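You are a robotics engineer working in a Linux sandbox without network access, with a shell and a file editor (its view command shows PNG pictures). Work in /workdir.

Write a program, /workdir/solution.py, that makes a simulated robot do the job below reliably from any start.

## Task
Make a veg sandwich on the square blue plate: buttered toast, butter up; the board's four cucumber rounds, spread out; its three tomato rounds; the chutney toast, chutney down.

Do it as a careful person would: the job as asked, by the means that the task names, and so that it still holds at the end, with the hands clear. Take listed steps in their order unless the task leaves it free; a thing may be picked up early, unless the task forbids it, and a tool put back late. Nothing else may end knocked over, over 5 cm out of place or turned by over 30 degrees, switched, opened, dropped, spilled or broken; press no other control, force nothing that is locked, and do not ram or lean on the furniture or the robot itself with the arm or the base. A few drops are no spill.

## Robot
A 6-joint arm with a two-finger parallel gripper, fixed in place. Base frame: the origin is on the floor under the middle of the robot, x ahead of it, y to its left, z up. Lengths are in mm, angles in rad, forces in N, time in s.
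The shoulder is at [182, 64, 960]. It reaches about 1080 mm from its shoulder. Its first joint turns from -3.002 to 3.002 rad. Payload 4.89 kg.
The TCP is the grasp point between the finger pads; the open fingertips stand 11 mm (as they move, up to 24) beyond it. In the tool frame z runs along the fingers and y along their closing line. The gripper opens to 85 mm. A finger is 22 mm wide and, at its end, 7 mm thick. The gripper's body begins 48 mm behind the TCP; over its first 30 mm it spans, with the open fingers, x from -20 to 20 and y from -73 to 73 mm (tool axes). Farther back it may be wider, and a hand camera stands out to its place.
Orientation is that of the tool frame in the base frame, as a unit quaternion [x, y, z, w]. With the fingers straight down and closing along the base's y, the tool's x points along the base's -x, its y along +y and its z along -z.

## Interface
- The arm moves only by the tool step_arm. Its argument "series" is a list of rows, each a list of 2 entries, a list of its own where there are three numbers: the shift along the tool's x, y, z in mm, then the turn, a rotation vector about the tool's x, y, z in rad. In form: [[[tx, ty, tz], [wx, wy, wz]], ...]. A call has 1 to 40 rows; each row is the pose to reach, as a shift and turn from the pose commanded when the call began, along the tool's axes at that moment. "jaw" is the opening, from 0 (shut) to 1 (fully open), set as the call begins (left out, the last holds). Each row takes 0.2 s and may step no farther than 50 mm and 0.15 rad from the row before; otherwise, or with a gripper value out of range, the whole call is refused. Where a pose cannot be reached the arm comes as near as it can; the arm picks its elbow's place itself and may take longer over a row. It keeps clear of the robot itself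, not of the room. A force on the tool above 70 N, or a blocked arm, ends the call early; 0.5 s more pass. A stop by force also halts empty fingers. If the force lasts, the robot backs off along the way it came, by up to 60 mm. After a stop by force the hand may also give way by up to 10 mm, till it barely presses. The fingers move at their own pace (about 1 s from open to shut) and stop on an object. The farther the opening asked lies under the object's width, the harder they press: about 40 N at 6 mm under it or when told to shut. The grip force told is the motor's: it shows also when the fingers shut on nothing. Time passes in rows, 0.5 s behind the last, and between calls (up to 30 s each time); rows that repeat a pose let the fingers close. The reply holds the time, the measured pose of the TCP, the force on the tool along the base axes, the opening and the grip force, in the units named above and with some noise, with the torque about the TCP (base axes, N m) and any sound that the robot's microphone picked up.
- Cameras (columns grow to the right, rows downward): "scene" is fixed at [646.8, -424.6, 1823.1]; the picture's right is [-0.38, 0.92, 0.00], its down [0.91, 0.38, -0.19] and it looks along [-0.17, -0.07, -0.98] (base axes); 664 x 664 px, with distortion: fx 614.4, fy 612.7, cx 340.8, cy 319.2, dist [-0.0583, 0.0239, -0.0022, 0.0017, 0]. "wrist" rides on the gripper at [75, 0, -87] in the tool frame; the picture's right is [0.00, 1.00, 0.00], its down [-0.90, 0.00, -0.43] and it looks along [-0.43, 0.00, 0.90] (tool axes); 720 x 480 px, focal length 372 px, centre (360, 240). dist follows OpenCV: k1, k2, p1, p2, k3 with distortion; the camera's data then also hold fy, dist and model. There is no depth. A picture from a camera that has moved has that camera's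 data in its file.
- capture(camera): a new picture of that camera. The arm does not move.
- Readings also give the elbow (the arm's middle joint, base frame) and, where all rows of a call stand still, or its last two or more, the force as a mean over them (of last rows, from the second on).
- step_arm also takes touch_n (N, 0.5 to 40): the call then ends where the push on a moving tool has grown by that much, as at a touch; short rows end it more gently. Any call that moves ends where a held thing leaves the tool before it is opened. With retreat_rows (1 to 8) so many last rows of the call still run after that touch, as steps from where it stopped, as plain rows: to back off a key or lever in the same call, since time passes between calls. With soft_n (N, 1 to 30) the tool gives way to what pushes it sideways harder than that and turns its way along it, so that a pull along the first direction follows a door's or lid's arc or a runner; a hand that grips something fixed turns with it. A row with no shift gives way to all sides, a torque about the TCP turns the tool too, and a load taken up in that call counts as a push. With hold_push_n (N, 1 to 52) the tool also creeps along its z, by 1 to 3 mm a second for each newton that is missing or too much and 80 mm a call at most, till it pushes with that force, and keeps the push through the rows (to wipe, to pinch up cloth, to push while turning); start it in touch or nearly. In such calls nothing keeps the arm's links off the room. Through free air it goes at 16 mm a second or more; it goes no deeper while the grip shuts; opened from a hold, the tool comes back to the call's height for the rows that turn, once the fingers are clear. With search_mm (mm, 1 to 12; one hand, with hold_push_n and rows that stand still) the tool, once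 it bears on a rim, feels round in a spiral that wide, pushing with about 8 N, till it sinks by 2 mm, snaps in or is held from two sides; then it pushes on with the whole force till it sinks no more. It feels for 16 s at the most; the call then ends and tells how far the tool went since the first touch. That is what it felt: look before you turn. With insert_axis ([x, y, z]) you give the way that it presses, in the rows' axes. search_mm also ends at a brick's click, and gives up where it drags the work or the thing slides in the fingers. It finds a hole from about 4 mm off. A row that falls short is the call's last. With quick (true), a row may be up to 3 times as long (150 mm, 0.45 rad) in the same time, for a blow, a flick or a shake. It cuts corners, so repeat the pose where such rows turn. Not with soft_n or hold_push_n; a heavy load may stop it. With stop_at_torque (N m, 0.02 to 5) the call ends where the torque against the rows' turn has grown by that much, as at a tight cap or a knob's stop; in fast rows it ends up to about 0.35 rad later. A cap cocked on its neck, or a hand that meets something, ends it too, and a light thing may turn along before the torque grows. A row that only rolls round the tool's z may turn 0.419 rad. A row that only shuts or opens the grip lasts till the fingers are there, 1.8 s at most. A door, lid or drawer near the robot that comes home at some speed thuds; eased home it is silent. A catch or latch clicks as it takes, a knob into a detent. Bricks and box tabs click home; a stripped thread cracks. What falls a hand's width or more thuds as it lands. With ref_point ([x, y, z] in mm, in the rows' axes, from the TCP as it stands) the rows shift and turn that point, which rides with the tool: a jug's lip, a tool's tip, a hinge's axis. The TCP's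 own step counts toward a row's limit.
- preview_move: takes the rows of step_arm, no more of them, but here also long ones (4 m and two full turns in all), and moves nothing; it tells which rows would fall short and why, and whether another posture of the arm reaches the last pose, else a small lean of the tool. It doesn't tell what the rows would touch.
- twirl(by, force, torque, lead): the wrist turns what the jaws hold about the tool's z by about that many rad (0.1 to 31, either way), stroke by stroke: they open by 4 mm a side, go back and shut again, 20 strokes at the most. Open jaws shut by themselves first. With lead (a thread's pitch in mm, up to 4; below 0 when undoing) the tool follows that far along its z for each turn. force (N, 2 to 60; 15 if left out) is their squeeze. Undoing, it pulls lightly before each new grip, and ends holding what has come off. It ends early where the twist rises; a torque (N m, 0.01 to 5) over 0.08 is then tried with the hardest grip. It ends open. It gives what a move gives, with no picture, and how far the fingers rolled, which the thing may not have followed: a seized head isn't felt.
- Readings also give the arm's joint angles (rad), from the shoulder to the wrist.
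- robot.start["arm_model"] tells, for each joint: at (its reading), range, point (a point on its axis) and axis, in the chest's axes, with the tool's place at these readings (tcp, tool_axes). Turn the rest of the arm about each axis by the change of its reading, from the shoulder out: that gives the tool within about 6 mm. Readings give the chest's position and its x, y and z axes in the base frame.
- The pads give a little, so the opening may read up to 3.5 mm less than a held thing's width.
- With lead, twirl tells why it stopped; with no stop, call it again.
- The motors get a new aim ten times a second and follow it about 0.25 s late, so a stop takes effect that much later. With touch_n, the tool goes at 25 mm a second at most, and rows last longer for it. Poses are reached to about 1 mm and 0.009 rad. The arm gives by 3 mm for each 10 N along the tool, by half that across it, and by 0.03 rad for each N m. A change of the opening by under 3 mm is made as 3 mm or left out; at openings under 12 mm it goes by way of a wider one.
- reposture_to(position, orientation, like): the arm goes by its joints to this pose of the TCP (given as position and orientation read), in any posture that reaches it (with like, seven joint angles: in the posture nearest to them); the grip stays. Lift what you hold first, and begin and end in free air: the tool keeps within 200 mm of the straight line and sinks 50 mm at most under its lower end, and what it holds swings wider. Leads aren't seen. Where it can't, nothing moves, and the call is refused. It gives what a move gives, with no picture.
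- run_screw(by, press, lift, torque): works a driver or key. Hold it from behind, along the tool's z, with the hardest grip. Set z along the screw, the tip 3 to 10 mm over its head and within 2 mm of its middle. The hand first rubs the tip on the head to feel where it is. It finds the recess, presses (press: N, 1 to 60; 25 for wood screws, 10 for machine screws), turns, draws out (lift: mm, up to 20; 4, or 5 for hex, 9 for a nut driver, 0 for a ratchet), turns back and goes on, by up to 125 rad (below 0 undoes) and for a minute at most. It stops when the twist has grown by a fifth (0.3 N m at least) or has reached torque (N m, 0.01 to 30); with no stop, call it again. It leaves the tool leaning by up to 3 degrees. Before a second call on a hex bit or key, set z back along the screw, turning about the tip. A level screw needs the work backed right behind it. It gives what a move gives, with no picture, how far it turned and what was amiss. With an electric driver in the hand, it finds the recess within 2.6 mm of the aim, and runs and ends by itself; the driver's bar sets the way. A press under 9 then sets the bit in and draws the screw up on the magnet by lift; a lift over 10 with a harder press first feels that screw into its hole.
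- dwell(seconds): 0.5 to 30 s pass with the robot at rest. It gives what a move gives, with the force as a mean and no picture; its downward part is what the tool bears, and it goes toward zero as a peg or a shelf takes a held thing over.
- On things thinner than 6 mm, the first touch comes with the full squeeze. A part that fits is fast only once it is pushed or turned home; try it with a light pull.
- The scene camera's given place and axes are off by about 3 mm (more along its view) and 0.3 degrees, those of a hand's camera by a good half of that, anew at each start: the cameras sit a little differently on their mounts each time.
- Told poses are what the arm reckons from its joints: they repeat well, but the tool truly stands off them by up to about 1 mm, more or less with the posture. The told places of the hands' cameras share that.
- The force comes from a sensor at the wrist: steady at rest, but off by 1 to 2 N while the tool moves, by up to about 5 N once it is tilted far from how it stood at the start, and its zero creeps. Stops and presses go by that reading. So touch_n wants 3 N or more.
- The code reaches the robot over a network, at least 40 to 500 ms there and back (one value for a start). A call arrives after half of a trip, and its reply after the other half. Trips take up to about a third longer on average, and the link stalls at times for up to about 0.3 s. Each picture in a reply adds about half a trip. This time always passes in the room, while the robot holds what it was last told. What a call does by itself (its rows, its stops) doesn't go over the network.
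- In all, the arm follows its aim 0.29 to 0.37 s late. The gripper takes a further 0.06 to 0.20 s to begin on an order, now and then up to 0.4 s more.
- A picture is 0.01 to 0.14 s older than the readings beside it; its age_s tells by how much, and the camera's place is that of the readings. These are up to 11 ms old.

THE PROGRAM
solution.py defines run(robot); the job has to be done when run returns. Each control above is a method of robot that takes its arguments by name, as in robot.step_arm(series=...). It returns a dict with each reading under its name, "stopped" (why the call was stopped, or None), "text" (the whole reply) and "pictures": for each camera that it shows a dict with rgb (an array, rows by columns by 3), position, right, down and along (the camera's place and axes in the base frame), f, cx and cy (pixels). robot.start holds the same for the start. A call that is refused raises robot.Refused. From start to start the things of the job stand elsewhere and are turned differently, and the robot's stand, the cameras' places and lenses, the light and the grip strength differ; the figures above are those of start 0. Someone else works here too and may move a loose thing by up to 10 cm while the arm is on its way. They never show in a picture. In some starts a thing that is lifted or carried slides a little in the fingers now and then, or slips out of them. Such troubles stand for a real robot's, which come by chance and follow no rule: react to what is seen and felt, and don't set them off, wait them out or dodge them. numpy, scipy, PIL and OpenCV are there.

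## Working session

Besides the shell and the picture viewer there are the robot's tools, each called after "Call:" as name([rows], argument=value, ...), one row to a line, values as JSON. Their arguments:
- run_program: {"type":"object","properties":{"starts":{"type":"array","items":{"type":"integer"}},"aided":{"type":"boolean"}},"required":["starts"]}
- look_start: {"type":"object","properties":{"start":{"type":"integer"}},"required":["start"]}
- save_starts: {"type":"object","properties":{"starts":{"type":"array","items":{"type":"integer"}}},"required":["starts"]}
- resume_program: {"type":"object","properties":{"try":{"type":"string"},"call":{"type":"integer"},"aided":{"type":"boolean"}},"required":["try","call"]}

Start 0 reads:
time_s: 0.0
position: [354.8, -274.0, 1066.3]
orientation: [0.0, 1.0, 0.0, 0.002]
ft_force: [0.0, 0.0, 0.0]
torque: [0.0, 0.0, 0.0]
finger_gap: 85.3
grip_force: 0.2
joint angles: [-1.091, -0.257, 0.0, 1.988, 1.733, 1.567, -1.089]
elbow: [16.1, 98.9, 1370.9]
chest position: [-0.0, 0.1, 960.0]
chest axes: [[1.0, 0.0, 0.0], [0.0, 1.0, 0.0], [0.0, 0.0, 1.0]]
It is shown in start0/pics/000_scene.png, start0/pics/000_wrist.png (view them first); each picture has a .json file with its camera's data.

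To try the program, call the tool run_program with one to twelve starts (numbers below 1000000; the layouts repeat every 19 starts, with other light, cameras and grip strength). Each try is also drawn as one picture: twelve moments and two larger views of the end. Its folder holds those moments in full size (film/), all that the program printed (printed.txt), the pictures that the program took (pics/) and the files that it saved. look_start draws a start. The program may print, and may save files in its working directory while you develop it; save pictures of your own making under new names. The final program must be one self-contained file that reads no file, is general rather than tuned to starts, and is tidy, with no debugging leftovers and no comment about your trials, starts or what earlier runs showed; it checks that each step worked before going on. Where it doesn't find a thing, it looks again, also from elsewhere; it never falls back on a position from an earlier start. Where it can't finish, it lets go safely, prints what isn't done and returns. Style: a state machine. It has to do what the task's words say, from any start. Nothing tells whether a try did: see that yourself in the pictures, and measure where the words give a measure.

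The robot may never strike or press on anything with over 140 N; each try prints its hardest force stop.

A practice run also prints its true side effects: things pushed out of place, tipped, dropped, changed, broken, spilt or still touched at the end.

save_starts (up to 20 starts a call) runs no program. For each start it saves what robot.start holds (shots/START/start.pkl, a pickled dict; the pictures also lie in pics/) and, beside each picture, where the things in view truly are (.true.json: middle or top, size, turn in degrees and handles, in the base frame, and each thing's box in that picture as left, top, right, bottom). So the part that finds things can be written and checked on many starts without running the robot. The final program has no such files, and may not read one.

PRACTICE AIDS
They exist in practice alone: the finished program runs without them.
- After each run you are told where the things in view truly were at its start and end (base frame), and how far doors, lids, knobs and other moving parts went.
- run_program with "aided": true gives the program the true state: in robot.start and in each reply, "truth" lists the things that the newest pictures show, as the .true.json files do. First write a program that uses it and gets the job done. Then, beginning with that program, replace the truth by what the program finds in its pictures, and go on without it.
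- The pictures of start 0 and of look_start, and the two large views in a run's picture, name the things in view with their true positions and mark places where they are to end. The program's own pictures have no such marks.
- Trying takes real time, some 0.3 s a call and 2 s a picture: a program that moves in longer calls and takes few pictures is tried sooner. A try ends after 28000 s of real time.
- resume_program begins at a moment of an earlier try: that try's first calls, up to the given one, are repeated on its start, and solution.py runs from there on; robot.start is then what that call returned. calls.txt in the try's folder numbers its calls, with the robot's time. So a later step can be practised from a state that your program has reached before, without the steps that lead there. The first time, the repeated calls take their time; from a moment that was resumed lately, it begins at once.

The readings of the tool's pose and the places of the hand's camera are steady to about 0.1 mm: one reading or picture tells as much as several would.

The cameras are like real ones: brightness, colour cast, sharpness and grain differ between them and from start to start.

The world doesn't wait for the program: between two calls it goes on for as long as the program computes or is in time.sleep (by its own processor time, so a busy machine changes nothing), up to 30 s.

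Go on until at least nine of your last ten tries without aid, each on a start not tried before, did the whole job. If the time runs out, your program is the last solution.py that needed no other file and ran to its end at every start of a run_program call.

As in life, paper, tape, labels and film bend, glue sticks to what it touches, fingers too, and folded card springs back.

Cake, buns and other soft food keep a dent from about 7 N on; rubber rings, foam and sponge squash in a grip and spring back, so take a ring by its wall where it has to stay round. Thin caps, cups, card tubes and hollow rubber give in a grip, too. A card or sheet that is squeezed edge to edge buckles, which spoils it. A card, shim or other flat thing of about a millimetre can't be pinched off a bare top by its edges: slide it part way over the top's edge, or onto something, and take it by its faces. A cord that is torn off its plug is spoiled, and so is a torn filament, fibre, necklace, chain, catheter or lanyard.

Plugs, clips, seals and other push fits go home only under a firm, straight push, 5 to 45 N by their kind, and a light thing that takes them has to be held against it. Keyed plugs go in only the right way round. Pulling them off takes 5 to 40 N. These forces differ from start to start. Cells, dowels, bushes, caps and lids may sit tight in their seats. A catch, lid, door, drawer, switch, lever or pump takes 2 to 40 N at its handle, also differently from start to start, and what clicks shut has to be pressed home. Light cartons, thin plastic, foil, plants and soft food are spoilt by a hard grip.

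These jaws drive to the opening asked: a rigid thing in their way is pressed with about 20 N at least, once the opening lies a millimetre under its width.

```bash
cd /workdir; ls -laR . | head -50; cat start0/pics/*.json; nproc; python3 -c "import sys, cv2, scipy, numpy; print(sys.version, cv2.__version__, scipy.__version__, numpy.__version__)"; pip list 2>/dev/null
```

```text
.:
total 16
drwxr-xr-x  4 agent agent 4096 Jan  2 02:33 .
drwxr-xr-x 22 root  root  4096 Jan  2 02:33 ..
drwxr-xr-x  2 agent agent 4096 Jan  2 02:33 pics
drwxr-xr-x  3 agent agent 4096 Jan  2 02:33 start0

./pics:
total 8
drwxr-xr-x 2 agent agent 4096 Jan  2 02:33 .
drwxr-xr-x 4 agent agent 4096 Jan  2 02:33 ..

./start0:
total 12
drwxr-xr-x 3 agent agent 4096 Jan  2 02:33 .
drwxr-xr-x 4 agent agent 4096 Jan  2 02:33 ..
drwxr-xr-x 2 agent agent 4096 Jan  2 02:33 pics

./start0/pics:
total 1444
drwxr-xr-x 2 agent agent   4096 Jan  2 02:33 .
drwxr-xr-x 3 agent agent   4096 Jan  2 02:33 ..
-rw-r--r-- 1 agent agent    276 Jan  1  1970 000_scene.json
-rw-r--r-- 1 agent agent 801969 Jan  1  1970 000_scene.png
-rw-r--r-- 1 agent agent    194 Jan  1  1970 000_wrist.json
-rw-r--r-- 1 agent agent 657292 Jan  1  1970 000_wrist.png
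{"position": [646.8, -424.6, 1823.1], "right": [-0.3845, 0.9231, 0.0], "down": [0.9064, 0.3776, -0.1893], "along": [-0.1748, -0.0728, -0.9819], "f": 614.4, "cx": 340.8, "cy": 319.2, "fy": 612.7, "dist": [-0.0583, 0.0239, -0.0022, 0.0017, 0], "model": "radial", "age_s": 0.047}{"position": [279.6, -274.2, 1152.9], "right": [0.0008, 1.0, 0.0009], "down": [0.9013, -0.0012, 0.4332], "along": [0.4332, 0.0005, -0.9013], "f": 372.2, "cx": 360.0, "cy": 240.0, "age_s": 0.034}2
3.13.15 (main, Aug  5 2026, 12:25:43) [GCC 15.3.0] 4.12.0 1.16.1 2.3.5
```

View /workdir/start0/pics/000_scene.png

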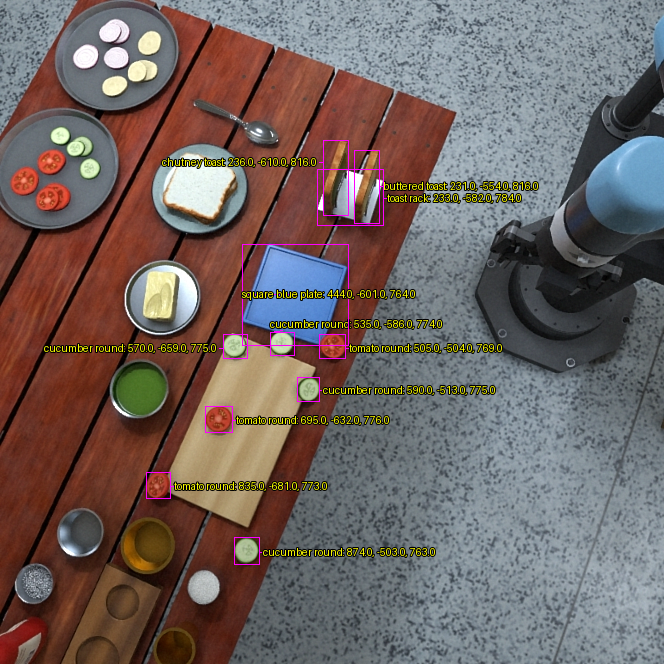

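View /workdir/start0/pics/000_wrist.png

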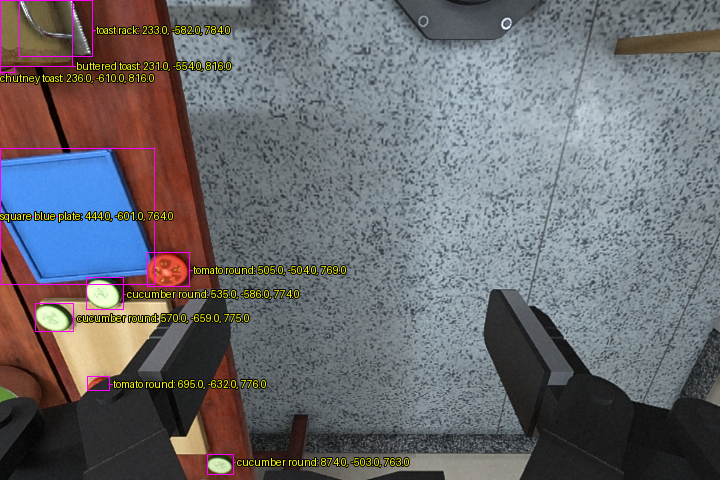

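Call:
save_starts(starts=[0,1,2,3,4,5,6,7,8,9,10,11,12,13,14,15,16,17,18])

```text
shots/0: start.pkl, pics/000_scene.true.json, pics/000_wrist.true.json
shots/1: start.pkl, pics/000_scene.true.json, pics/000_wrist.true.json
shots/2: start.pkl, pics/000_scene.true.json, pics/000_wrist.true.json
shots/3: start.pkl, pics/000_scene.true.json, pics/000_wrist.true.json
shots/4: start.pkl, pics/000_scene.true.json, pics/000_wrist.true.json
shots/5: start.pkl, pics/000_scene.true.json, pics/000_wrist.true.json
shots/6: start.pkl, pics/000_scene.true.json, pics/000_wrist.true.json
shots/7: start.pkl, pics/000_scene.true.json, pics/000_wrist.true.json
shots/8: start.pkl, pics/000_scene.true.json, pics/000_wrist.true.json
shots/9: start.pkl, pics/000_scene.true.json, pics/000_wrist.true.json
shots/10: start.pkl, pics/000_scene.true.json, pics/000_wrist.true.json
shots/11: start.pkl, pics/000_scene.true.json, pics/000_wrist.true.json
shots/12: start.pkl, pics/000_scene.true.json, pics/000_wrist.true.json
shots/13: start.pkl, pics/000_scene.true.json, pics/000_wrist.true.json
shots/14: start.pkl, pics/000_scene.true.json, pics/000_wrist.true.json
shots/15: start.pkl, pics/000_scene.true.json, pics/000_wrist.true.json
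shots/16: start.pkl, pics/000_scene.true.json, pics/000_wrist.true.json
shots/17: start.pkl, pics/000_scene.true.json, pics/000_wrist.true.json
shots/18: start.pkl, pics/000_scene.true.json, pics/000_wrist.true.json
```

```bash
cd /workdir; ls -R shots | head -40; ls pics | head
```

```text
shots:
0
1
10
11
12
13
14
15
16
17
18
2
3
4
5
6
7
8
9

shots/0:
pics
start.pkl

shots/0/pics:
000_scene.json
000_scene.png
000_scene.true.json
000_wrist.json
000_wrist.png
000_wrist.true.json

shots/1:
pics
start.pkl

shots/1/pics:
000_scene.json
000_scene.png
```

```bash
cd /workdir; cat shots/0/pics/000_scene.true.json; echo; python3 -c "
import pickle
s=pickle.load(open('shots/0/start.pkl','rb'))
for k,v in s.items():
    if k=='pictures':
        for c,p in v.items(): print(c,{a:(b if a!='rgb' else b.shape) for a,b in p.items()})
    else: print(k,':',v)
"
python3 -c "
import cv2,numpy as np
for n,ids in enumerate([range(0,6),range(6,12),range(12,18)]):
    ims=[cv2.imread(f'shots/{i}/pics/000_scene.png') for i in ids]
    print([i.shape for i in ims])
    ims=[cv2.resize(i,(664,664)) for i in ims]
    cv2.imwrite(f'/tmp/m{n}.png',np.vstack([np.hstack(ims[:3]),np.hstack(ims[3:])]))
"
```

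```text
{"time_s": 0.0, "things": [{"name": "buttered toast", "centre": [231.0, -554.0, 816.0], "size": [105.0, 105.0, 13.0], "yaw": -174.0, "tilt": 90, "foot_top_z": [764.0, 869.0], "box": [354, 150, 379, 223]}, {"name": "cucumber round", "centre": [874.0, -503.0, 763.0], "size": [41.0, 41.0, 7.0], "yaw": 37.0, "tilt": 0, "foot_top_z": [760.0, 767.0], "box": [234, 537, 259, 564]}, {"name": "cucumber round", "centre": [570.0, -659.0, 775.0], "size": [41.0, 41.0, 7.0], "yaw": 8.0, "tilt": 0, "foot_top_z": [772.0, 779.0], "box": [223, 334, 247, 358]}, {"name": "cucumber round", "centre": [590.0, -513.0, 775.0], "size": [40.0, 42.0, 7.0], "yaw": -154.0, "tilt": 35, "foot_top_z": [756.0, 794.0], "box": [297, 377, 319, 401]}, {"name": "cucumber round", "centre": [535.0, -586.0, 774.0], "size": [40.0, 42.0, 7.0], "yaw": 45.0, "tilt": 5, "foot_top_z": [768.0, 780.0], "box": [270, 332, 294, 355]}, {"name": "tomato round", "centre": [835.0, -681.0, 773.0], "size": [43.0, 45.0, 8.0], "yaw": -154.0, "tilt": 26, "foot_top_z": [757.0, 790.0], "box": [146, 472, 170, 498]}, {"name": "tomato round", "centre": [695.0, -632.0, 776.0], "size": [44.0, 44.0, 8.0], "yaw": -84.0, "tilt": 0, "foot_top_z": [772.0, 780.0], "box": [205, 406, 232, 432]}, {"name": "tomato round", "centre": [505.0, -504.0, 769.0], "size": [45.0, 43.0, 8.0], "yaw": 113.0, "tilt": 14, "foot_top_z": [759.0, 780.0], "box": [319, 334, 345, 358]}, {"name": "chutney toast", "centre": [236.0, -610.0, 816.0], "size": [105.0, 105.0, 13.0], "yaw": -174.0, "tilt": 90, "foot_top_z": [764.0, 869.0], "box": [323, 140, 348, 215]}, {"name": "square blue plate", "centre": [444.0, -601.0, 764.0], "size": [150.0, 150.0, 9.0], "yaw": -174.0, "tilt": 0, "foot_top_z": [760.0, 769.0], "box": [242, 244, 348, 345]}, {"name": "toast rack", "centre":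 [233.0, -582.0, 784.0], "size": [90.0, 100.0, 48.0], "yaw": -174.0, "tilt": 0, "foot_top_z": [760.0, 808.0], "box": [317, 169, 383, 225]}]}
stopped : None
text : time_s: 0.0
position: [354.8, -274.0, 1066.3]
orientation: [0.0, 1.0, 0.0, 0.002]
ft_force: [0.0, 0.0, 0.0]
torque: [0.0, 0.0, 0.0]
finger_gap: 85.3
grip_force: 0.2
joint angles: [-1.091, -0.257, 0.0, 1.988, 1.733, 1.567, -1.089]
elbow: [16.1, 98.9, 1370.9]
chest position: [-0.0, 0.1, 960.0]
chest axes: [[1.0, 0.0, 0.0], [0.0, 1.0, 0.0], [0.0, 0.0, 1.0]]
time_s : 0.0
position : [354.8, -274.0, 1066.3]
orientation : [0.0, 1.0, 0.0, 0.002]
ft_force : [0.0, 0.0, 0.0]
torque : [0.0, 0.0, 0.0]
finger_gap : 85.3
grip_force : 0.2
joint angles : [-1.091, -0.257, 0.0, 1.988, 1.733, 1.567, -1.089]
elbow : [16.1, 98.9, 1370.9]
chest position : [-0.0, 0.1, 960.0]
chest axes : [[1.0, 0.0, 0.0], [0.0, 1.0, 0.0], [0.0, 0.0, 1.0]]
scene {'position': array([ 646.8, -424.6, 1823.1]), 'right': array([-0.3845,  0.9231,  0.    ]), 'down': array([ 0.9064,  0.3776, -0.1893]), 'along': array([-0.1748, -0.0728, -0.9819]), 'f': 614.4, 'cx': 340.8, 'cy': 319.2, 'fy': 612.7, 'dist': array([-0.0583,  0.0239, -0.0022,  0.0017,  0.    ]), 'model': 'radial', 'age_s': 0.047, 'rgb': (664, 664, 3)}
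wrist {'position': array([ 279.6, -274.2, 1152.9]), 'right': array([8.e-04, 1.e+00, 9.e-04]), 'down': array([ 0.9013, -0.0012,  0.4332]), 'along': array([ 4.332e-01,  5.000e-04, -9.013e-01]), 'f': 372.2, 'cx': 360.0, 'cy': 240.0, 'age_s': 0.034, 'rgb': (480, 720, 3)}
arm_model : {'at': [-1.09013, -0.25709, 0.0, 1.9881, 1.73224, 1.568, -1.08961], 'range': [[-2.96706, 2.96706], [-1.65806, 1.95477], [0.0, 0.0], [0.03491, 2.86234], [-1.15192, 4.76475], [-2.96706, 2.96706], [-3.05433, 3.05433]], 'point': [[60.0, 0.0, 0.0], [182.4, 63.8, 0.0], [182.4, 63.8, 0.0], [16.3, 99.0, 411.0], [195.2, -244.1, 348.4], [307.8, -185.4, 348.4], [354.3, -274.0, 248.6]], 'axis': [[0.0, 0.0, 1.0], [0.8867, 0.4624, 0.0], [0.0, 0.0, 0.0], [0.8867, 0.4624, 0.0], [-0.8867, -0.4624, 0.0], [-0.4624, 0.8867, -0.0011], [0.0029, 0.0002, -1.0]], 'slides': [False, False, False, False, False, False, False], 'tcp': [354.8, -274.0, 106.5], 'tool_axes': [[-1.0, 0.0005, -0.0029], [0.0005, 1.0, 0.0003], [0.0029, 0.0002, -1.0]]}
[(664, 664, 3), (664, 664, 3), (664, 664, 3), (664, 664, 3), (664, 664, 3), (664, 664, 3)]
[(664, 664, 3), (664, 664, 3), (664, 664, 3), (664, 664, 3), (664, 664, 3), (664, 664, 3)]
[(664, 664, 3), (664, 664, 3), (664, 664, 3), (664, 664, 3), (664, 664, 3), (664, 664, 3)]
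```

View /tmp/m0.png

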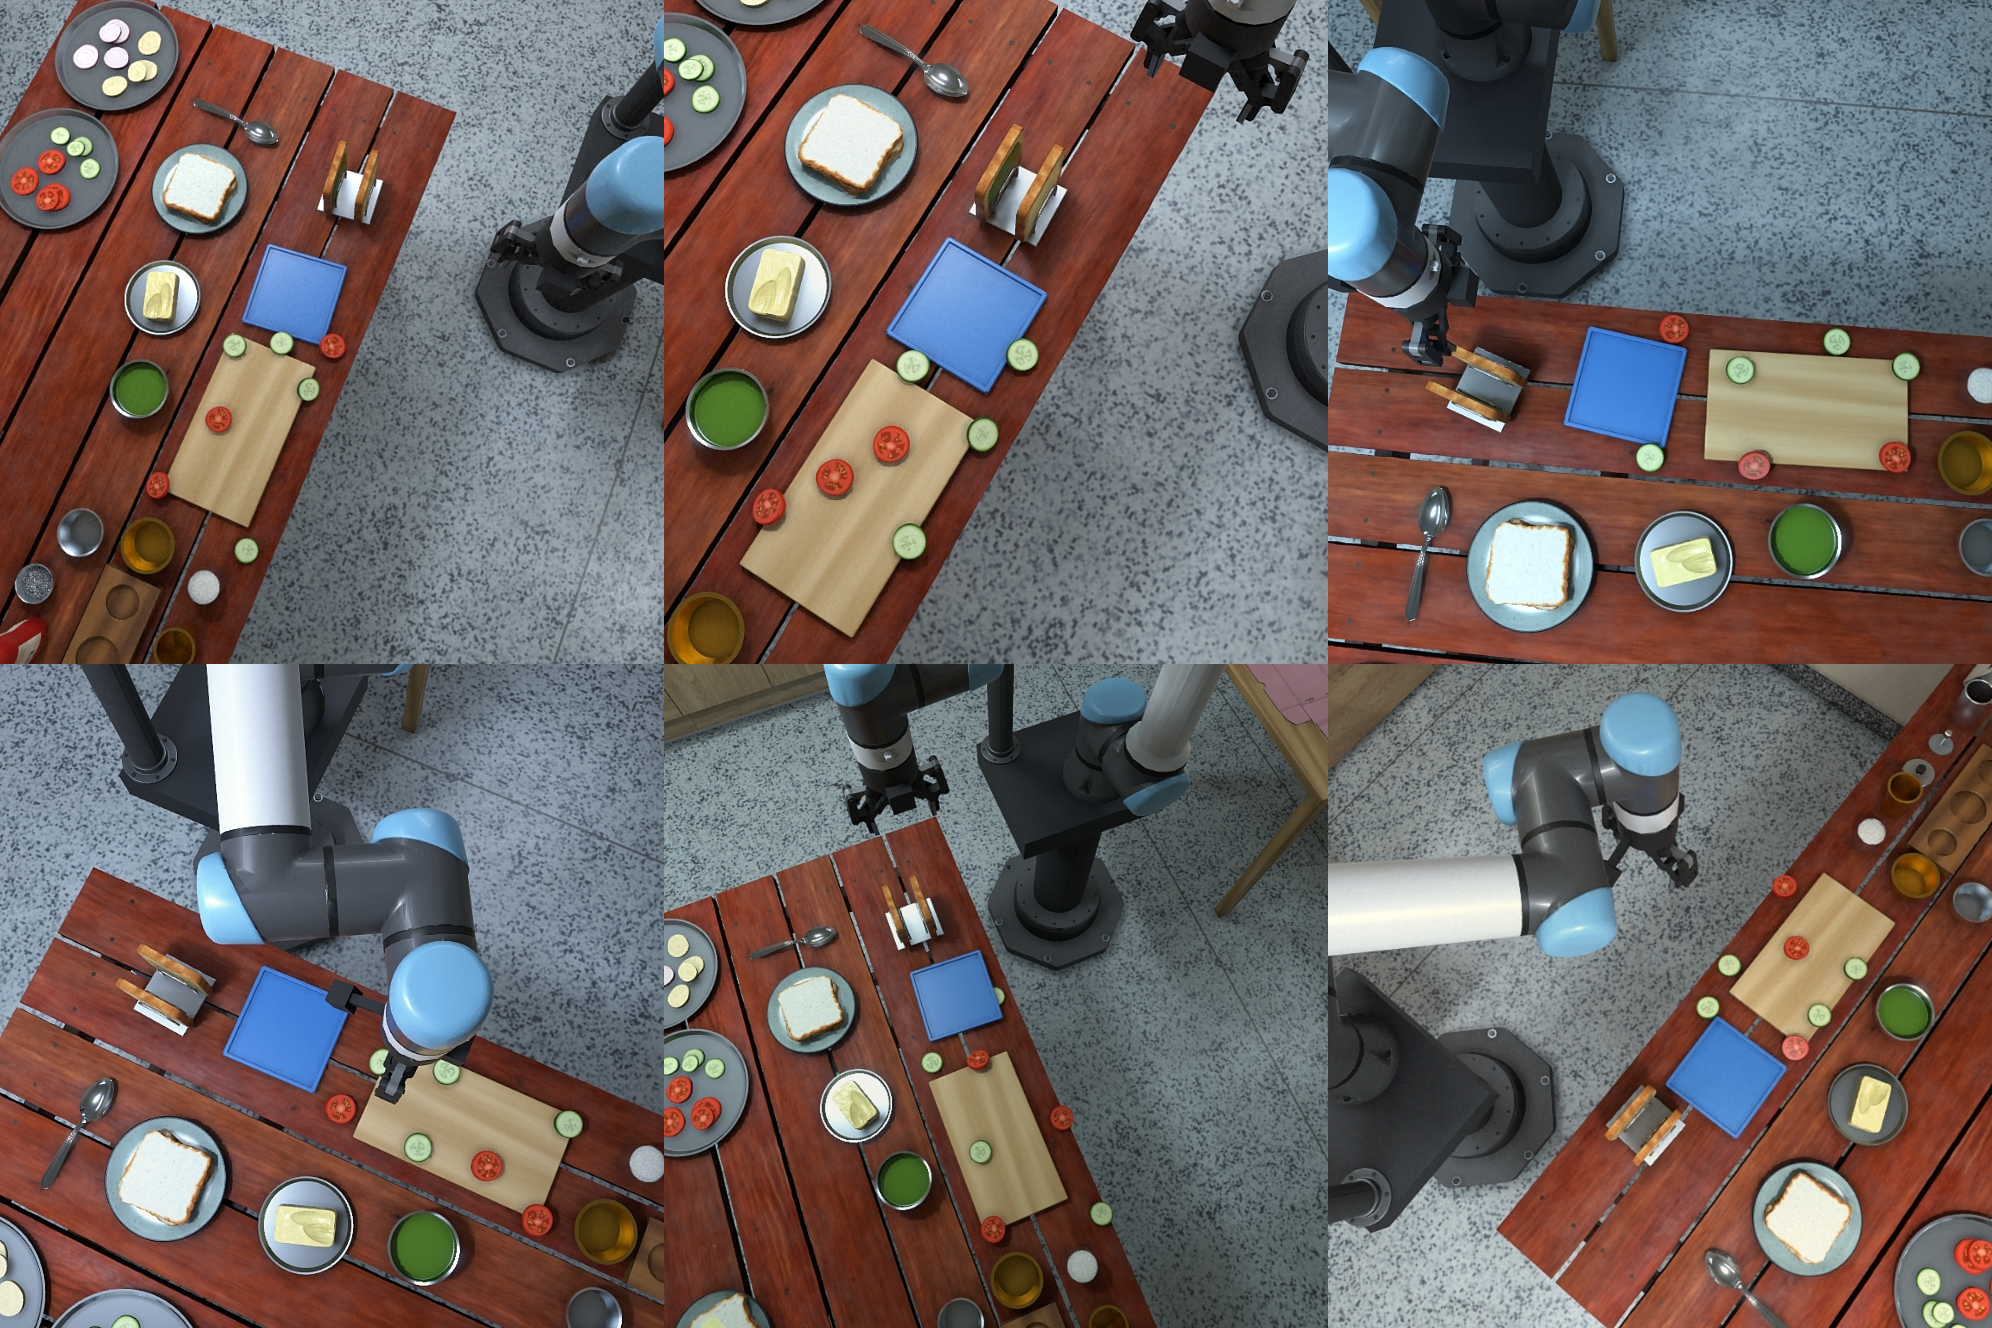

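View /tmp/m1.png

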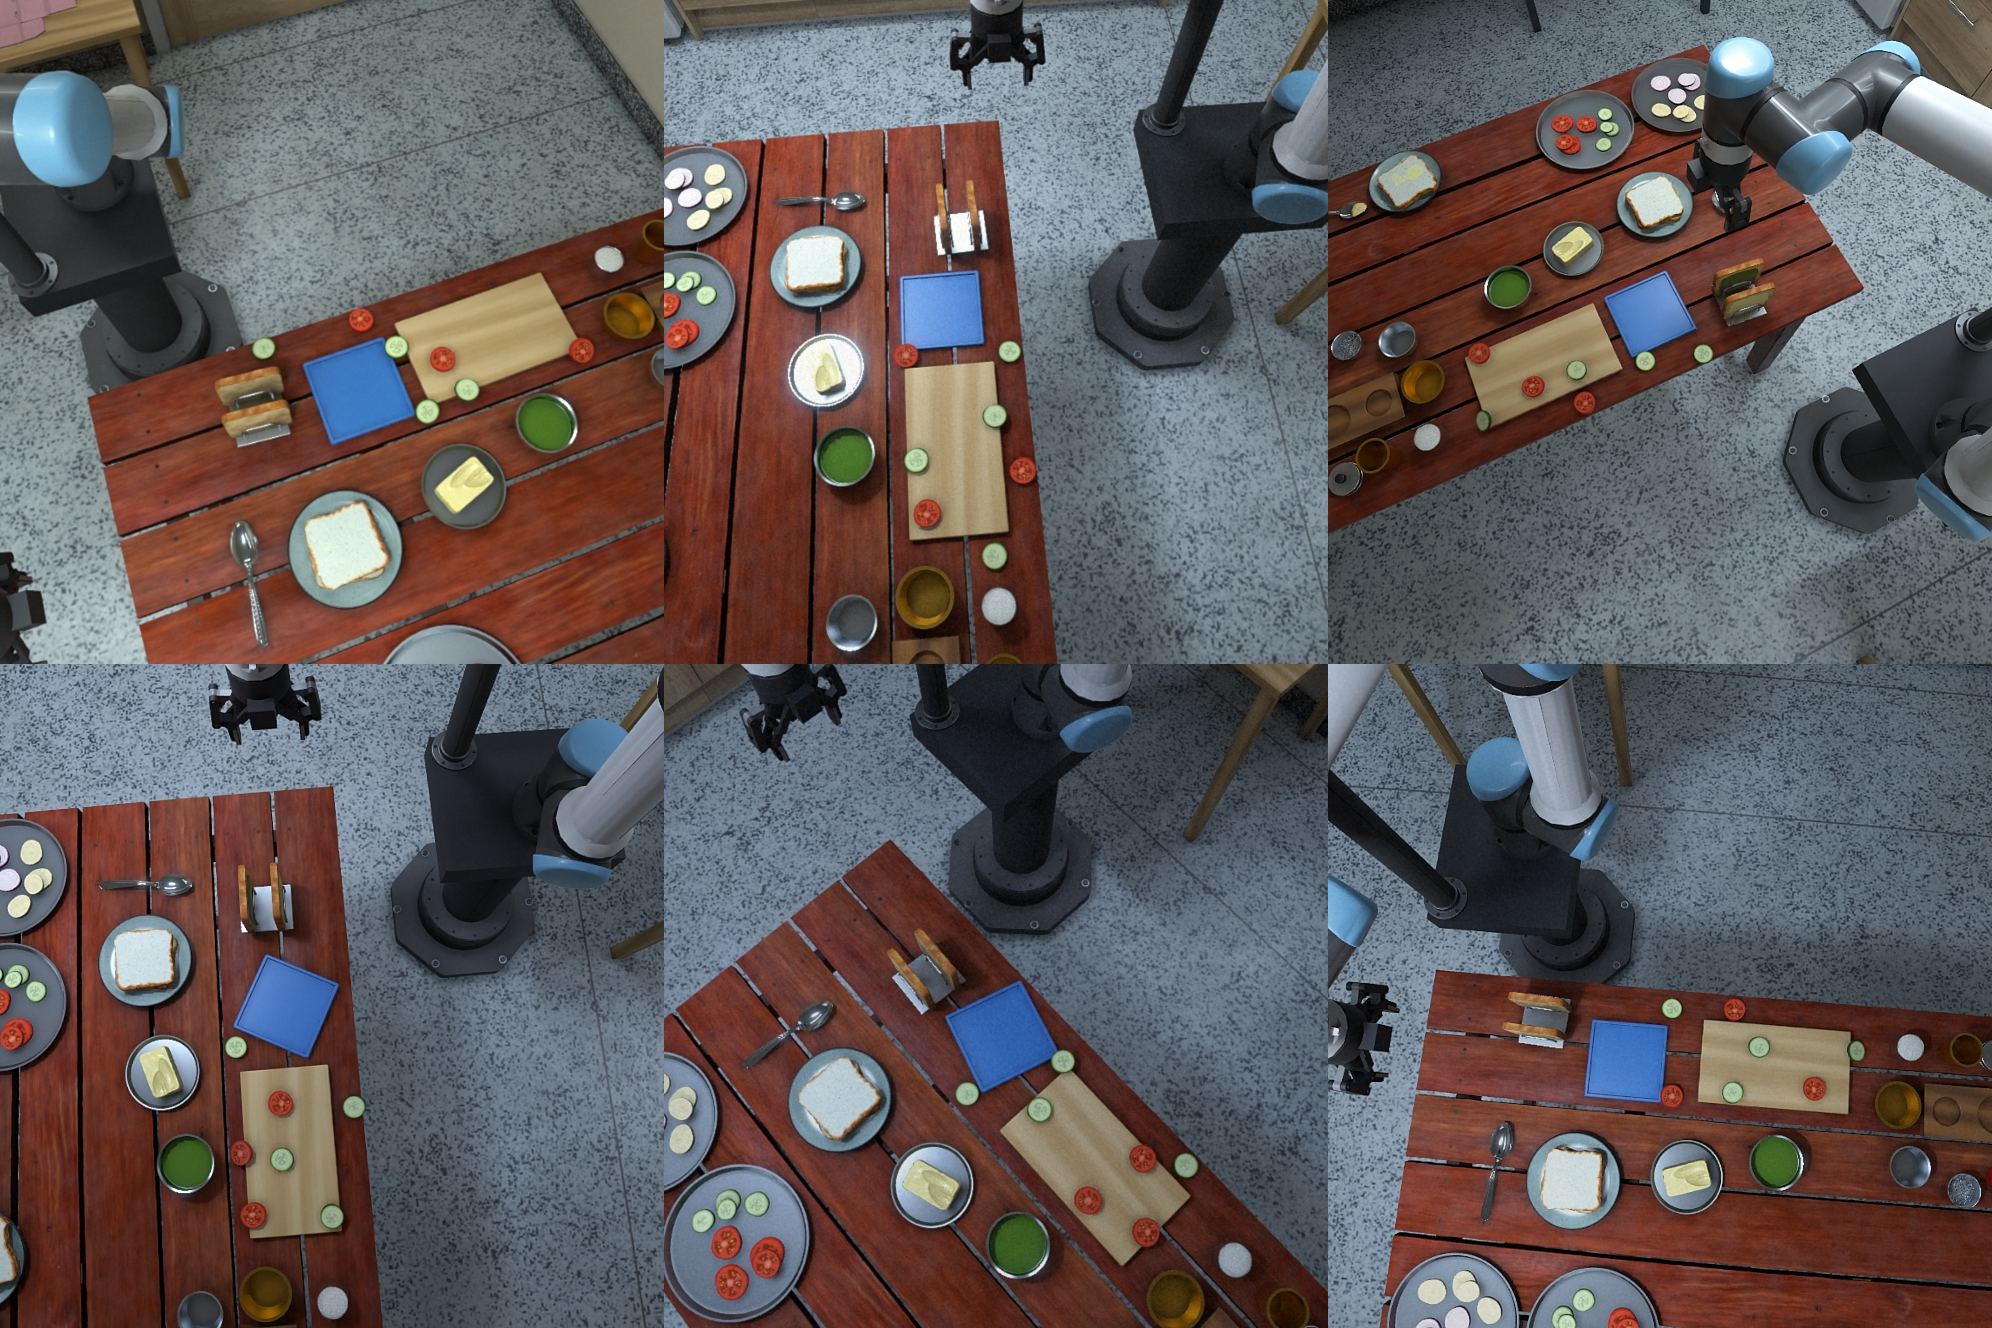

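View /tmp/m2.png

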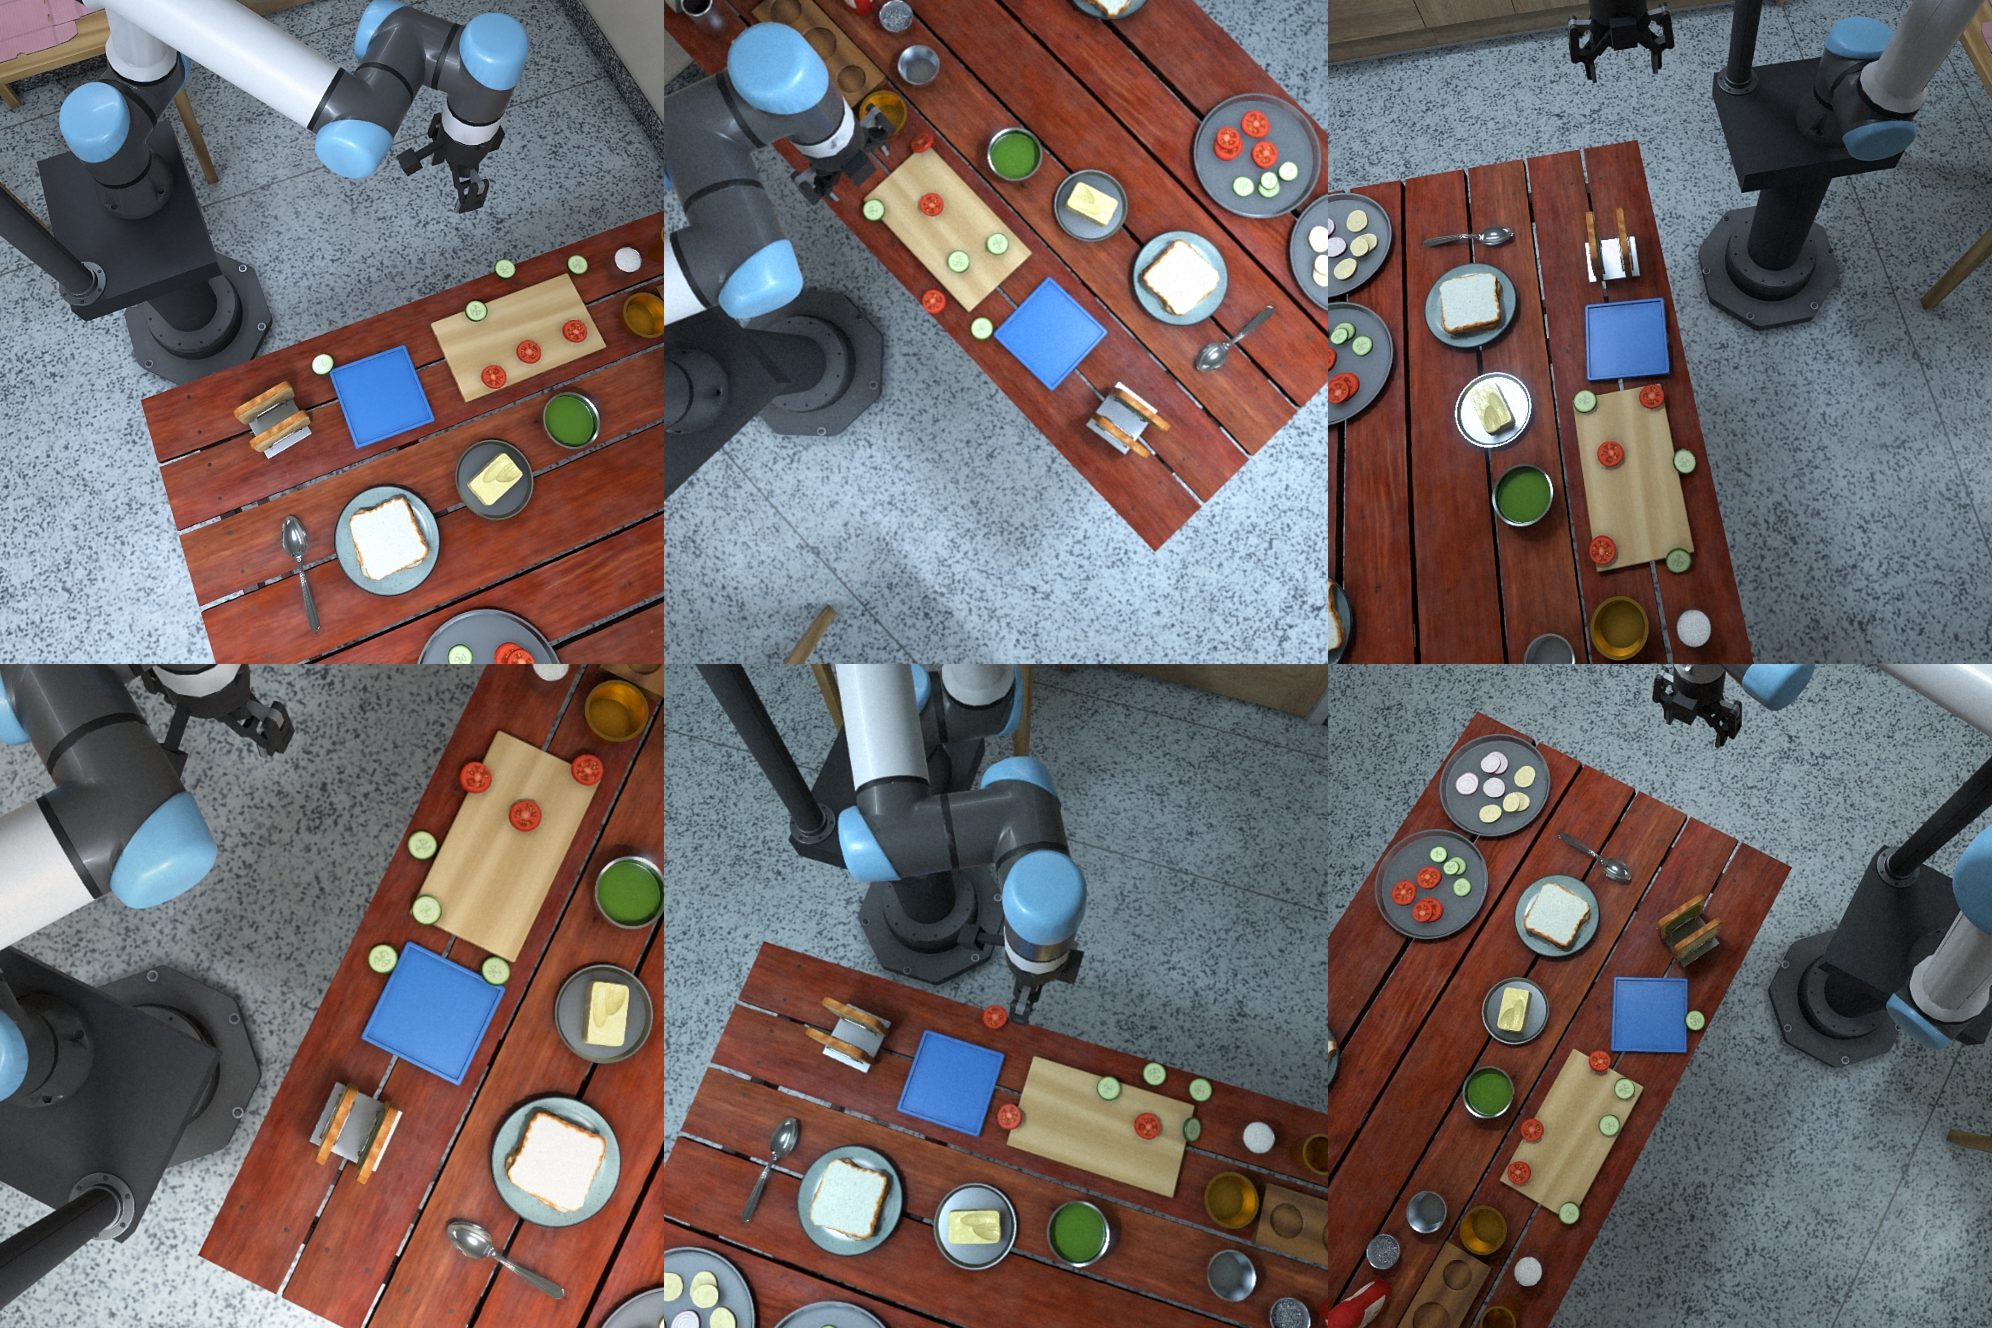

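```bash
cd /workdir; python3 -c "
import json,pickle,numpy as np
for i in range(19):
    s=pickle.load(open(f'shots/{i}/start.pkl','rb'))
    T=json.load(open(f'shots/{i}/pics/000_scene.true.json'))['things']
    p=s['pictures']['scene']
    print('==',i,s['position'],s['orientation'],'cam',p['position'],round(p['f']),'chest',s['chest position'], s['joint angles'])
    for t in sorted(T,key=lambda t:t['name']):
        print('   ',t['name'][:9],[int(x) for x in t['centre']],[int(x) for x in t['size']],int(t['yaw']),t['tilt'],[int(x) for x in t['foot_top_z']], end=';')
    print()
" | sed 's/, /,/g; s/    / /g'
```

```text
== 0 [354.8,-274.0,1066.3] [0.0,1.0,0.0,0.002] cam [ 646.8 -424.6 1823.1] 614 chest [-0.0,0.1,960.0] [-1.091,-0.257,0.0,1.988,1.733,1.567,-1.089]
 buttered  [231,-554,816] [105,105,13] -174 90 [764,869]; chutney t [236,-610,816] [105,105,13] -174 90 [764,869]; cucumber  [874,-503,763] [41,41,7] 37 0 [760,767]; cucumber  [570,-659,775] [41,41,7] 8 0 [772,779]; cucumber  [590,-513,775] [40,42,7] -154 35 [756,794]; cucumber  [535,-586,774] [40,42,7] 45 5 [768,780]; square bl [444,-601,764] [150,150,9] -174 0 [760,769]; toast rac [233,-582,784] [90,100,48] -174 0 [760,808]; tomato ro [835,-681,773] [43,45,8] -154 26 [757,790]; tomato ro [695,-632,776] [44,44,8] -84 0 [772,780]; tomato ro [505,-504,769] [45,43,8] 113 14 [759,780];
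== 1 [272.1,-513.3,1095.1] [0.0,1.0,0.0,0.0] cam [ 696.9 -479.1 1762.3] 822 chest [-0.0,0.0,960.2] [-1.422,0.117,0.0,1.569,1.686,1.571,-1.422]
 buttered  [333,-634,816] [105,105,13] -178 90 [764,869]; chutney t [335,-690,816] [105,105,13] -178 90 [764,869]; cucumber  [772,-556,775] [41,41,7] -111 0 [772,779]; cucumber  [592,-663,774] [41,41,7] 89 5 [769,779]; cucumber  [511,-555,769] [40,42,7] -122 16 [758,780]; cucumber  [620,-547,773] [40,42,7] 96 29 [759,787]; square bl [499,-641,764] [150,150,9] 179 0 [760,769]; toast rac [334,-662,784] [90,100,48] -178 0 [760,808]; tomato ro [823,-721,774] [43,45,8] 20 28 [757,791]; tomato ro [753,-672,776] [44,44,8] -85 0 [772,780]; tomato ro [686,-635,776] [45,43,8] 175 0 [772,780];
== 2 [148.3,-485.9,1011.7] [0.0,1.0,0.001,0.0] cam [ 412.5 -654.6 1796.5] 710 chest [0.1,-0.1,960.0] [-1.665,0.014,0.0,1.897,1.911,1.571,-1.667]Traceback (most recent call last):
  File "<string>", line 9, in <module>
    print('   ',t['name'][:9],[int(x) for x in t['centre']],[int(x) for x in t['size']],int(t['yaw']),t['tilt'],[int(x) for x in t['foot_top_z']], end=';')
                                                                             ~^^^^^^^^
KeyError: 'size'
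```

```bash
cd /workdir; python3 -c "
import json,pickle,numpy as np
for i in range(19):
    s=pickle.load(open(f'shots/{i}/start.pkl','rb'))
    T=json.load(open(f'shots/{i}/pics/000_scene.true.json'))['things']
    p=s['pictures']['scene']
    print('==',i,[int(x) for x in s['position']],'sh',s['arm_model']['point'][0],s['chest position'][2],'j',np.round(s['joint angles'],1).tolist())
    o=''
    for t in sorted(T,key=lambda t:t['name']):
        if 'size' not in t: o+=str(t); continue
        c=[int(x) for x in t['centre']]
        if 'round' in t['name']: o+=f\" {t['name'][0]}{c}t{t['tilt']}\"
        elif 'rack' in t['name']: pass
        else: o+=f\" {t['name'][:2]}{c}y{int(t['yaw'])}\"
    print(o)
" | sed 's/, /,/g; s/    / /g'
```

```text
== 0 [354,-274,1066] sh [60.0,0.0,0.0] 960.0 j [-1.1,-0.3,0.0,2.0,1.7,1.6,-1.1]
 bu[231,-554,816]y-174 ch[236,-610,816]y-174 c[874,-503,763]t0 c[570,-659,775]t0 c[590,-513,775]t35 c[535,-586,774]t5 sq[444,-601,764]y-174 t[835,-681,773]t26 t[695,-632,776]t0 t[505,-504,769]t14
== 1 [272,-513,1095] sh [60.0,0.0,0.0] 960.2 j [-1.4,0.1,0.0,1.6,1.7,1.6,-1.4]
 bu[333,-634,816]y-178 ch[335,-690,816]y-178 c[772,-556,775]t0 c[592,-663,774]t5 c[511,-555,769]t16 c[620,-547,773]t29 sq[499,-641,764]y179 t[823,-721,774]t28 t[753,-672,776]t0 t[686,-635,776]t0
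== 2 [148,-485,1011] sh [60.0,0.0,0.0] 960.0 j [-1.7,0.0,0.0,1.9,1.9,1.6,-1.7]
{'name': 'bread slice','centre': [232.0,-788.0,786.0],'corners': [[280.0,-739.0,784.0],[185.0,-738.0,783.0],[185.0,-837.0,784.0],[284.0,-833.0,788.0]],'top_z': 792.0,'box': [159,521,244,607]}{'name': 'bread slice','centre': [230.0,-791.0,773.0],'corners': [[195.0,-731.0,776.0],[174.0,-830.0,770.0],[272.0,-843.0,769.0],[286.0,-748.0,769.0]],'top_z': 779.0,'box': [156,518,248,611]} bu[146,-524,816]y161 ch[128,-577,816]y161 c[739,-468,775]t0 c[500,-493,775]t0 c[640,-437,763]t0 c[381,-627,769]t14 pl[230,-790,769]y40 sq[337,-529,764]y172 st[79,-788,766]y84 t[726,-599,776]t0 t[529,-626,775]t31 t[400,-438,764]t0
== 3 [461,-452,1018] sh [60.0,0.0,0.0] 959.9 j [-1.1,0.3,0.0,1.6,1.8,1.6,-1.1]
{'name': 'block of soft butter','centre': [439.0,-715.0,777.0],'corners': [[470.0,-680.0,770.0],[394.0,-706.0,767.0],[410.0,-750.0,770.0],[485.0,-725.0,777.0]],'top_z': 791.0,'box': [274,539,337,583]}{'name': 'bread slice','centre': [232.0,-738.0,786.0],'corners': [[280.0,-689.0,784.0],[185.0,-688.0,783.0],[185.0,-787.0,784.0],[284.0,-783.0,788.0]],'top_z': 792.0,'box': [117,466,213,561]} bu[118,-464,816]y176 ch[114,-520,816]y176 c[729,-430,775]t0 c[542,-550,775]t0 c[537,-431,775]t0 c[446,-458,774]t32 pa[595,-495,766]y180 sq[296,-468,764]y2 st[600,-672,782]y0 st[440,-715,767]y0 t[642,-534,776]t0 t[418,-545,764]t0 t[736,-574,776]t0
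== 4 [217,-450,1102] sh [60.0,0.0,0.0] 959.9 j [-1.5,-0.1,0.0,1.7,1.7,1.6,-1.5]
{'name': 'bread slice','centre': [332.0,-738.0,786.0],'corners': [[380.0,-689.0,784.0],[285.0,-688.0,783.0],[285.0,-787.0,784.0],[384.0,-783.0,788.0]],'top_z': 792.0,'box': [113,311,180,378]} bu[230,-463,816]y179 ch[229,-519,816]y179 c[886,-371,763]t0 c[705,-530,775]t0 c[517,-556,763]t0 c[440,-396,764]t0 sq[409,-467,769]y86 st[179,-738,766]y84 t[836,-558,776]t0 t[705,-368,764]t0 t[547,-472,775]t32
== 5 [572,-229,1005] sh [60.0,0.0,0.0] 960.1 j [-0.7,0.2,0.0,1.7,1.9,1.6,-0.7]
 bu[285,-417,816]y177 ch[282,-473,816]y177 c[590,-386,763]t0 c[612,-563,775]t0 c[505,-404,768]t13 c[720,-565,775]t0 pa[695,-495,766]y-180 sq[431,-501,764]y-179 t[686,-461,776]t0 t[774,-375,764]t0 t[542,-563,773]t24
== 6 [-89,-770,1049] sh [60.0,0.0,0.0] 959.9 j [-1.9,0.7,0.0,0.8,1.5,1.6,-1.9]
 bo[42,-1014,767]y123 bo[102,-998,767]y83 bo[111,-1004,774]y75 bu[220,-507,816]y175 ch[215,-563,816]y175 c[559,-621,775]t0 c[483,-631,772]t26 c[477,-509,774]t5 c[261,-430,763]t0 on[96,-1060,768]y37 sq[390,-555,764]y-180 st[129,-788,766]y84 st[90,-1060,769]y0 t[776,-624,774]t30 t[543,-557,776]t0 t[439,-436,764]t0
== 7 [10,-522,1038] sh [60.0,0.0,0.0] 960.2 j [-1.9,0.1,0.0,1.8,1.8,1.6,-1.9]
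 bu[125,-581,816]y-177 ch[128,-637,816]y-177 c[724,-591,763]t0 c[383,-536,763]t0 c[564,-708,775]t0 c[500,-572,775]t0 sq[290,-655,764]y180 st[29,-888,766]y84 t[594,-533,764]t0 t[375,-721,770]t17 t[650,-694,776]t0
== 8 [352,-530,1050] sh [60.0,0.0,0.0] 960.1 j [-1.3,0.3,0.0,1.5,1.8,1.6,-1.3]
{'name': 'block of soft butter','centre': [589.0,-715.0,777.0],'corners': [[620.0,-680.0,770.0],[544.0,-706.0,767.0],[560.0,-750.0,770.0],[635.0,-725.0,777.0]],'top_z': 791.0,'box': [223,227,267,267]}{'name': 'bread slice','centre': [382.0,-738.0,786.0],'corners': [[430.0,-689.0,784.0],[335.0,-688.0,783.0],[335.0,-787.0,784.0],[434.0,-783.0,788.0]],'top_z': 792.0,'box': [296,177,356,230]}{'name': 'bread slice','centre': [380.0,-741.0,773.0],'corners': [[345.0,-681.0,776.0],[324.0,-780.0,770.0],[422.0,-793.0,769.0],[436.0,-698.0,769.0]],'top_z': 779.0,'box': [304,181,353,229]} bu[316,-424,816]y174 ch[310,-480,816]y174 c[892,-432,775]t36 c[551,-411,768]t14 c[436,-375,763]t0 c[686,-450,775]t0 pl[380,-740,769]y40 sq[500,-504,764]y-179 st[229,-738,766]y84 t[778,-455,776]t0 t[856,-568,776]t0 t[697,-384,764]t0
== 9 [39,-506,1079] sh [60.0,0.0,0.0] 959.9 j [-1.9,0.0,0.0,1.7,1.7,1.6,-1.9]
 bu[196,-531,816]y180 ch[195,-587,816]y180 c[762,-480,775]t0 c[659,-559,775]t0 c[455,-630,763]t0 c[579,-425,763]t0 sq[386,-533,764]y-118 st[129,-788,766]y84 t[749,-615,776]t0 t[643,-630,774]t28 t[562,-555,776]t0
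== 10 [21,-465,1089] sh [60.0,0.0,0.0] 960.0 j [-1.9,-0.1,0.0,1.8,1.7,1.6,-1.9]
 bu[318,-511,816]y177 ch[315,-567,816]y177 c[851,-435,763]t0 c[588,-467,774]t5 c[620,-552,775]t0 c[517,-624,763]t0 sq[482,-512,764]y-106 t[877,-560,776]t0 t[779,-594,776]t0 t[793,-482,776]t0
== 11 [-12,-477,1076] sh [60.0,0.0,0.0] 960.1 j [-2.0,-0.1,0.0,1.8,1.7,1.6,-2.0]
{'name': 'bread slice','centre': [232.0,-688.0,786.0],'corners': [[280.0,-639.0,784.0],[185.0,-638.0,783.0],[185.0,-737.0,784.0],[284.0,-733.0,788.0]],'top_z': 792.0,'box': [213,484,275,547]}{'name': 'bread slice','centre': [230.0,-691.0,773.0],'corners': [[195.0,-631.0,776.0],[174.0,-730.0,770.0],[272.0,-743.0,769.0],[286.0,-648.0,769.0]],'top_z': 779.0,'box': [211,480,279,550]} bu[139,-367,816]y177 ch[136,-423,816]y177 c[560,-411,775]t0 c[750,-403,771]t24 c[386,-349,763]t0 c[515,-502,775]t0 pl[230,-690,769]y40 sq[307,-459,764]y-180 st[79,-688,766]y84 t[670,-482,776]t0 t[400,-519,769]t13 t[509,-340,764]t0
== 12 [557,-320,1006] sh [60.0,0.0,0.0] 960.1 j [-0.8,0.2,0.0,1.6,1.9,1.6,-0.8]
 bu[166,-509,816]y-170 ch[176,-564,816]y-170 c[681,-413,763]t0 c[588,-475,775]t0 c[819,-456,763]t0 c[285,-468,769]t15 pa[645,-545,766]y180 sq[363,-558,764]y179 su[895,-490,781]y-180 t[744,-577,776]t0 t[645,-582,776]t0 t[565,-601,776]t0
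== 13 [79,483,1044] sh [60.0,0.0,0.0] 960.0 j [1.2,-0.0,0.0,1.9,1.8,1.6,1.3]
 br[-73,600,780]y0 bu[636,508,816]y9 ch[627,563,816]y9 c[42,467,775]t0 c[245,589,775]t0 c[220,515,775]t0 c[338,462,763]t0 pa[155,545,766]y0 sm[-100,712,778]y180 sq[430,547,764]y3 st[150,722,782]y180 t[108,551,776]t0 t[8,618,775]t33 t[241,432,764]t0
== 14 [164,-440,1121] sh [60.0,0.0,0.0] 959.9 j [-1.6,-0.1,0.0,1.8,1.6,1.6,-1.6]
 bu[282,-482,816]y177 ch[280,-538,816]y177 c[694,-452,771]t22 c[846,-493,773]t29 c[559,-602,775]t0 sq[454,-511,769]y-97 t[808,-610,776]t0 t[573,-485,776]t0 t[658,-573,776]t0
== 15 [483,-117,1079] sh [60.0,0.0,0.0] 959.9 j [-0.6,-0.2,0.0,1.9,1.7,1.6,-0.6]
 bu[153,-400,816]y-179 ch[154,-456,816]y-179 c[428,-507,769]t15 c[544,-340,763]t0 c[376,-360,768]t13 c[462,-385,775]t0 sq[340,-455,764]y180 t[739,-501,776]t0 t[641,-451,776]t0 t[660,-366,776]t0
== 16 [419,-405,1025] sh [60.0,0.0,0.0] 960.0 j [-1.1,0.1,0.0,1.8,1.9,1.6,-1.1]
{'name': 'block of soft butter','centre': [439.0,-765.0,777.0],'corners': [[470.0,-730.0,770.0],[394.0,-756.0,767.0],[410.0,-800.0,770.0],[485.0,-775.0,777.0]],'top_z': 791.0,'box': [284,544,337,581]} bu[142,-502,816]y174 ch[136,-558,816]y174 c[744,-436,763]t0 c[742,-507,775]t36 c[660,-432,763]t0 c[589,-482,775]t0 pa[595,-545,766]y-180 sq[326,-553,764]y90 st[600,-722,782]y0 st[440,-765,767]y0 t[442,-579,773]t24 t[363,-419,764]t0 t[668,-524,776]t0
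== 17 [-14,-615,1040] sh [60.0,0.0,0.0] 960.0 j [-1.9,0.3,0.0,1.5,1.8,1.6,-1.9]
{'name': 'bread slice','centre': [332.0,-738.0,786.0],'corners': [[380.0,-689.0,784.0],[285.0,-688.0,783.0],[285.0,-787.0,784.0],[384.0,-783.0,788.0]],'top_z': 792.0,'box': [196,219,262,284]} bu[251,-459,816]y153 ch[225,-509,816]y153 c[825,-426,775]t0 c[570,-447,775]t0 c[387,-389,769]t15 c[645,-439,775]t0 sq[418,-474,764]y27 st[179,-738,766]y84 t[807,-547,776]t0 t[725,-566,776]t0 t[547,-516,775]t31
== 18 [79,-447,1091] sh [60.0,0.0,0.0] 960.0 j [-1.8,-0.1,0.0,1.8,1.7,1.6,-1.8]
 bu[167,-555,816]y-172 ch[175,-611,816]y-172 c[720,-534,775]t0 c[468,-488,763]t0 c[651,-493,763]t0 c[532,-558,775]t0 sq[350,-558,764]y-96 t[421,-674,764]t0 t[642,-569,776]t0 t[794,-539,774]t30
```

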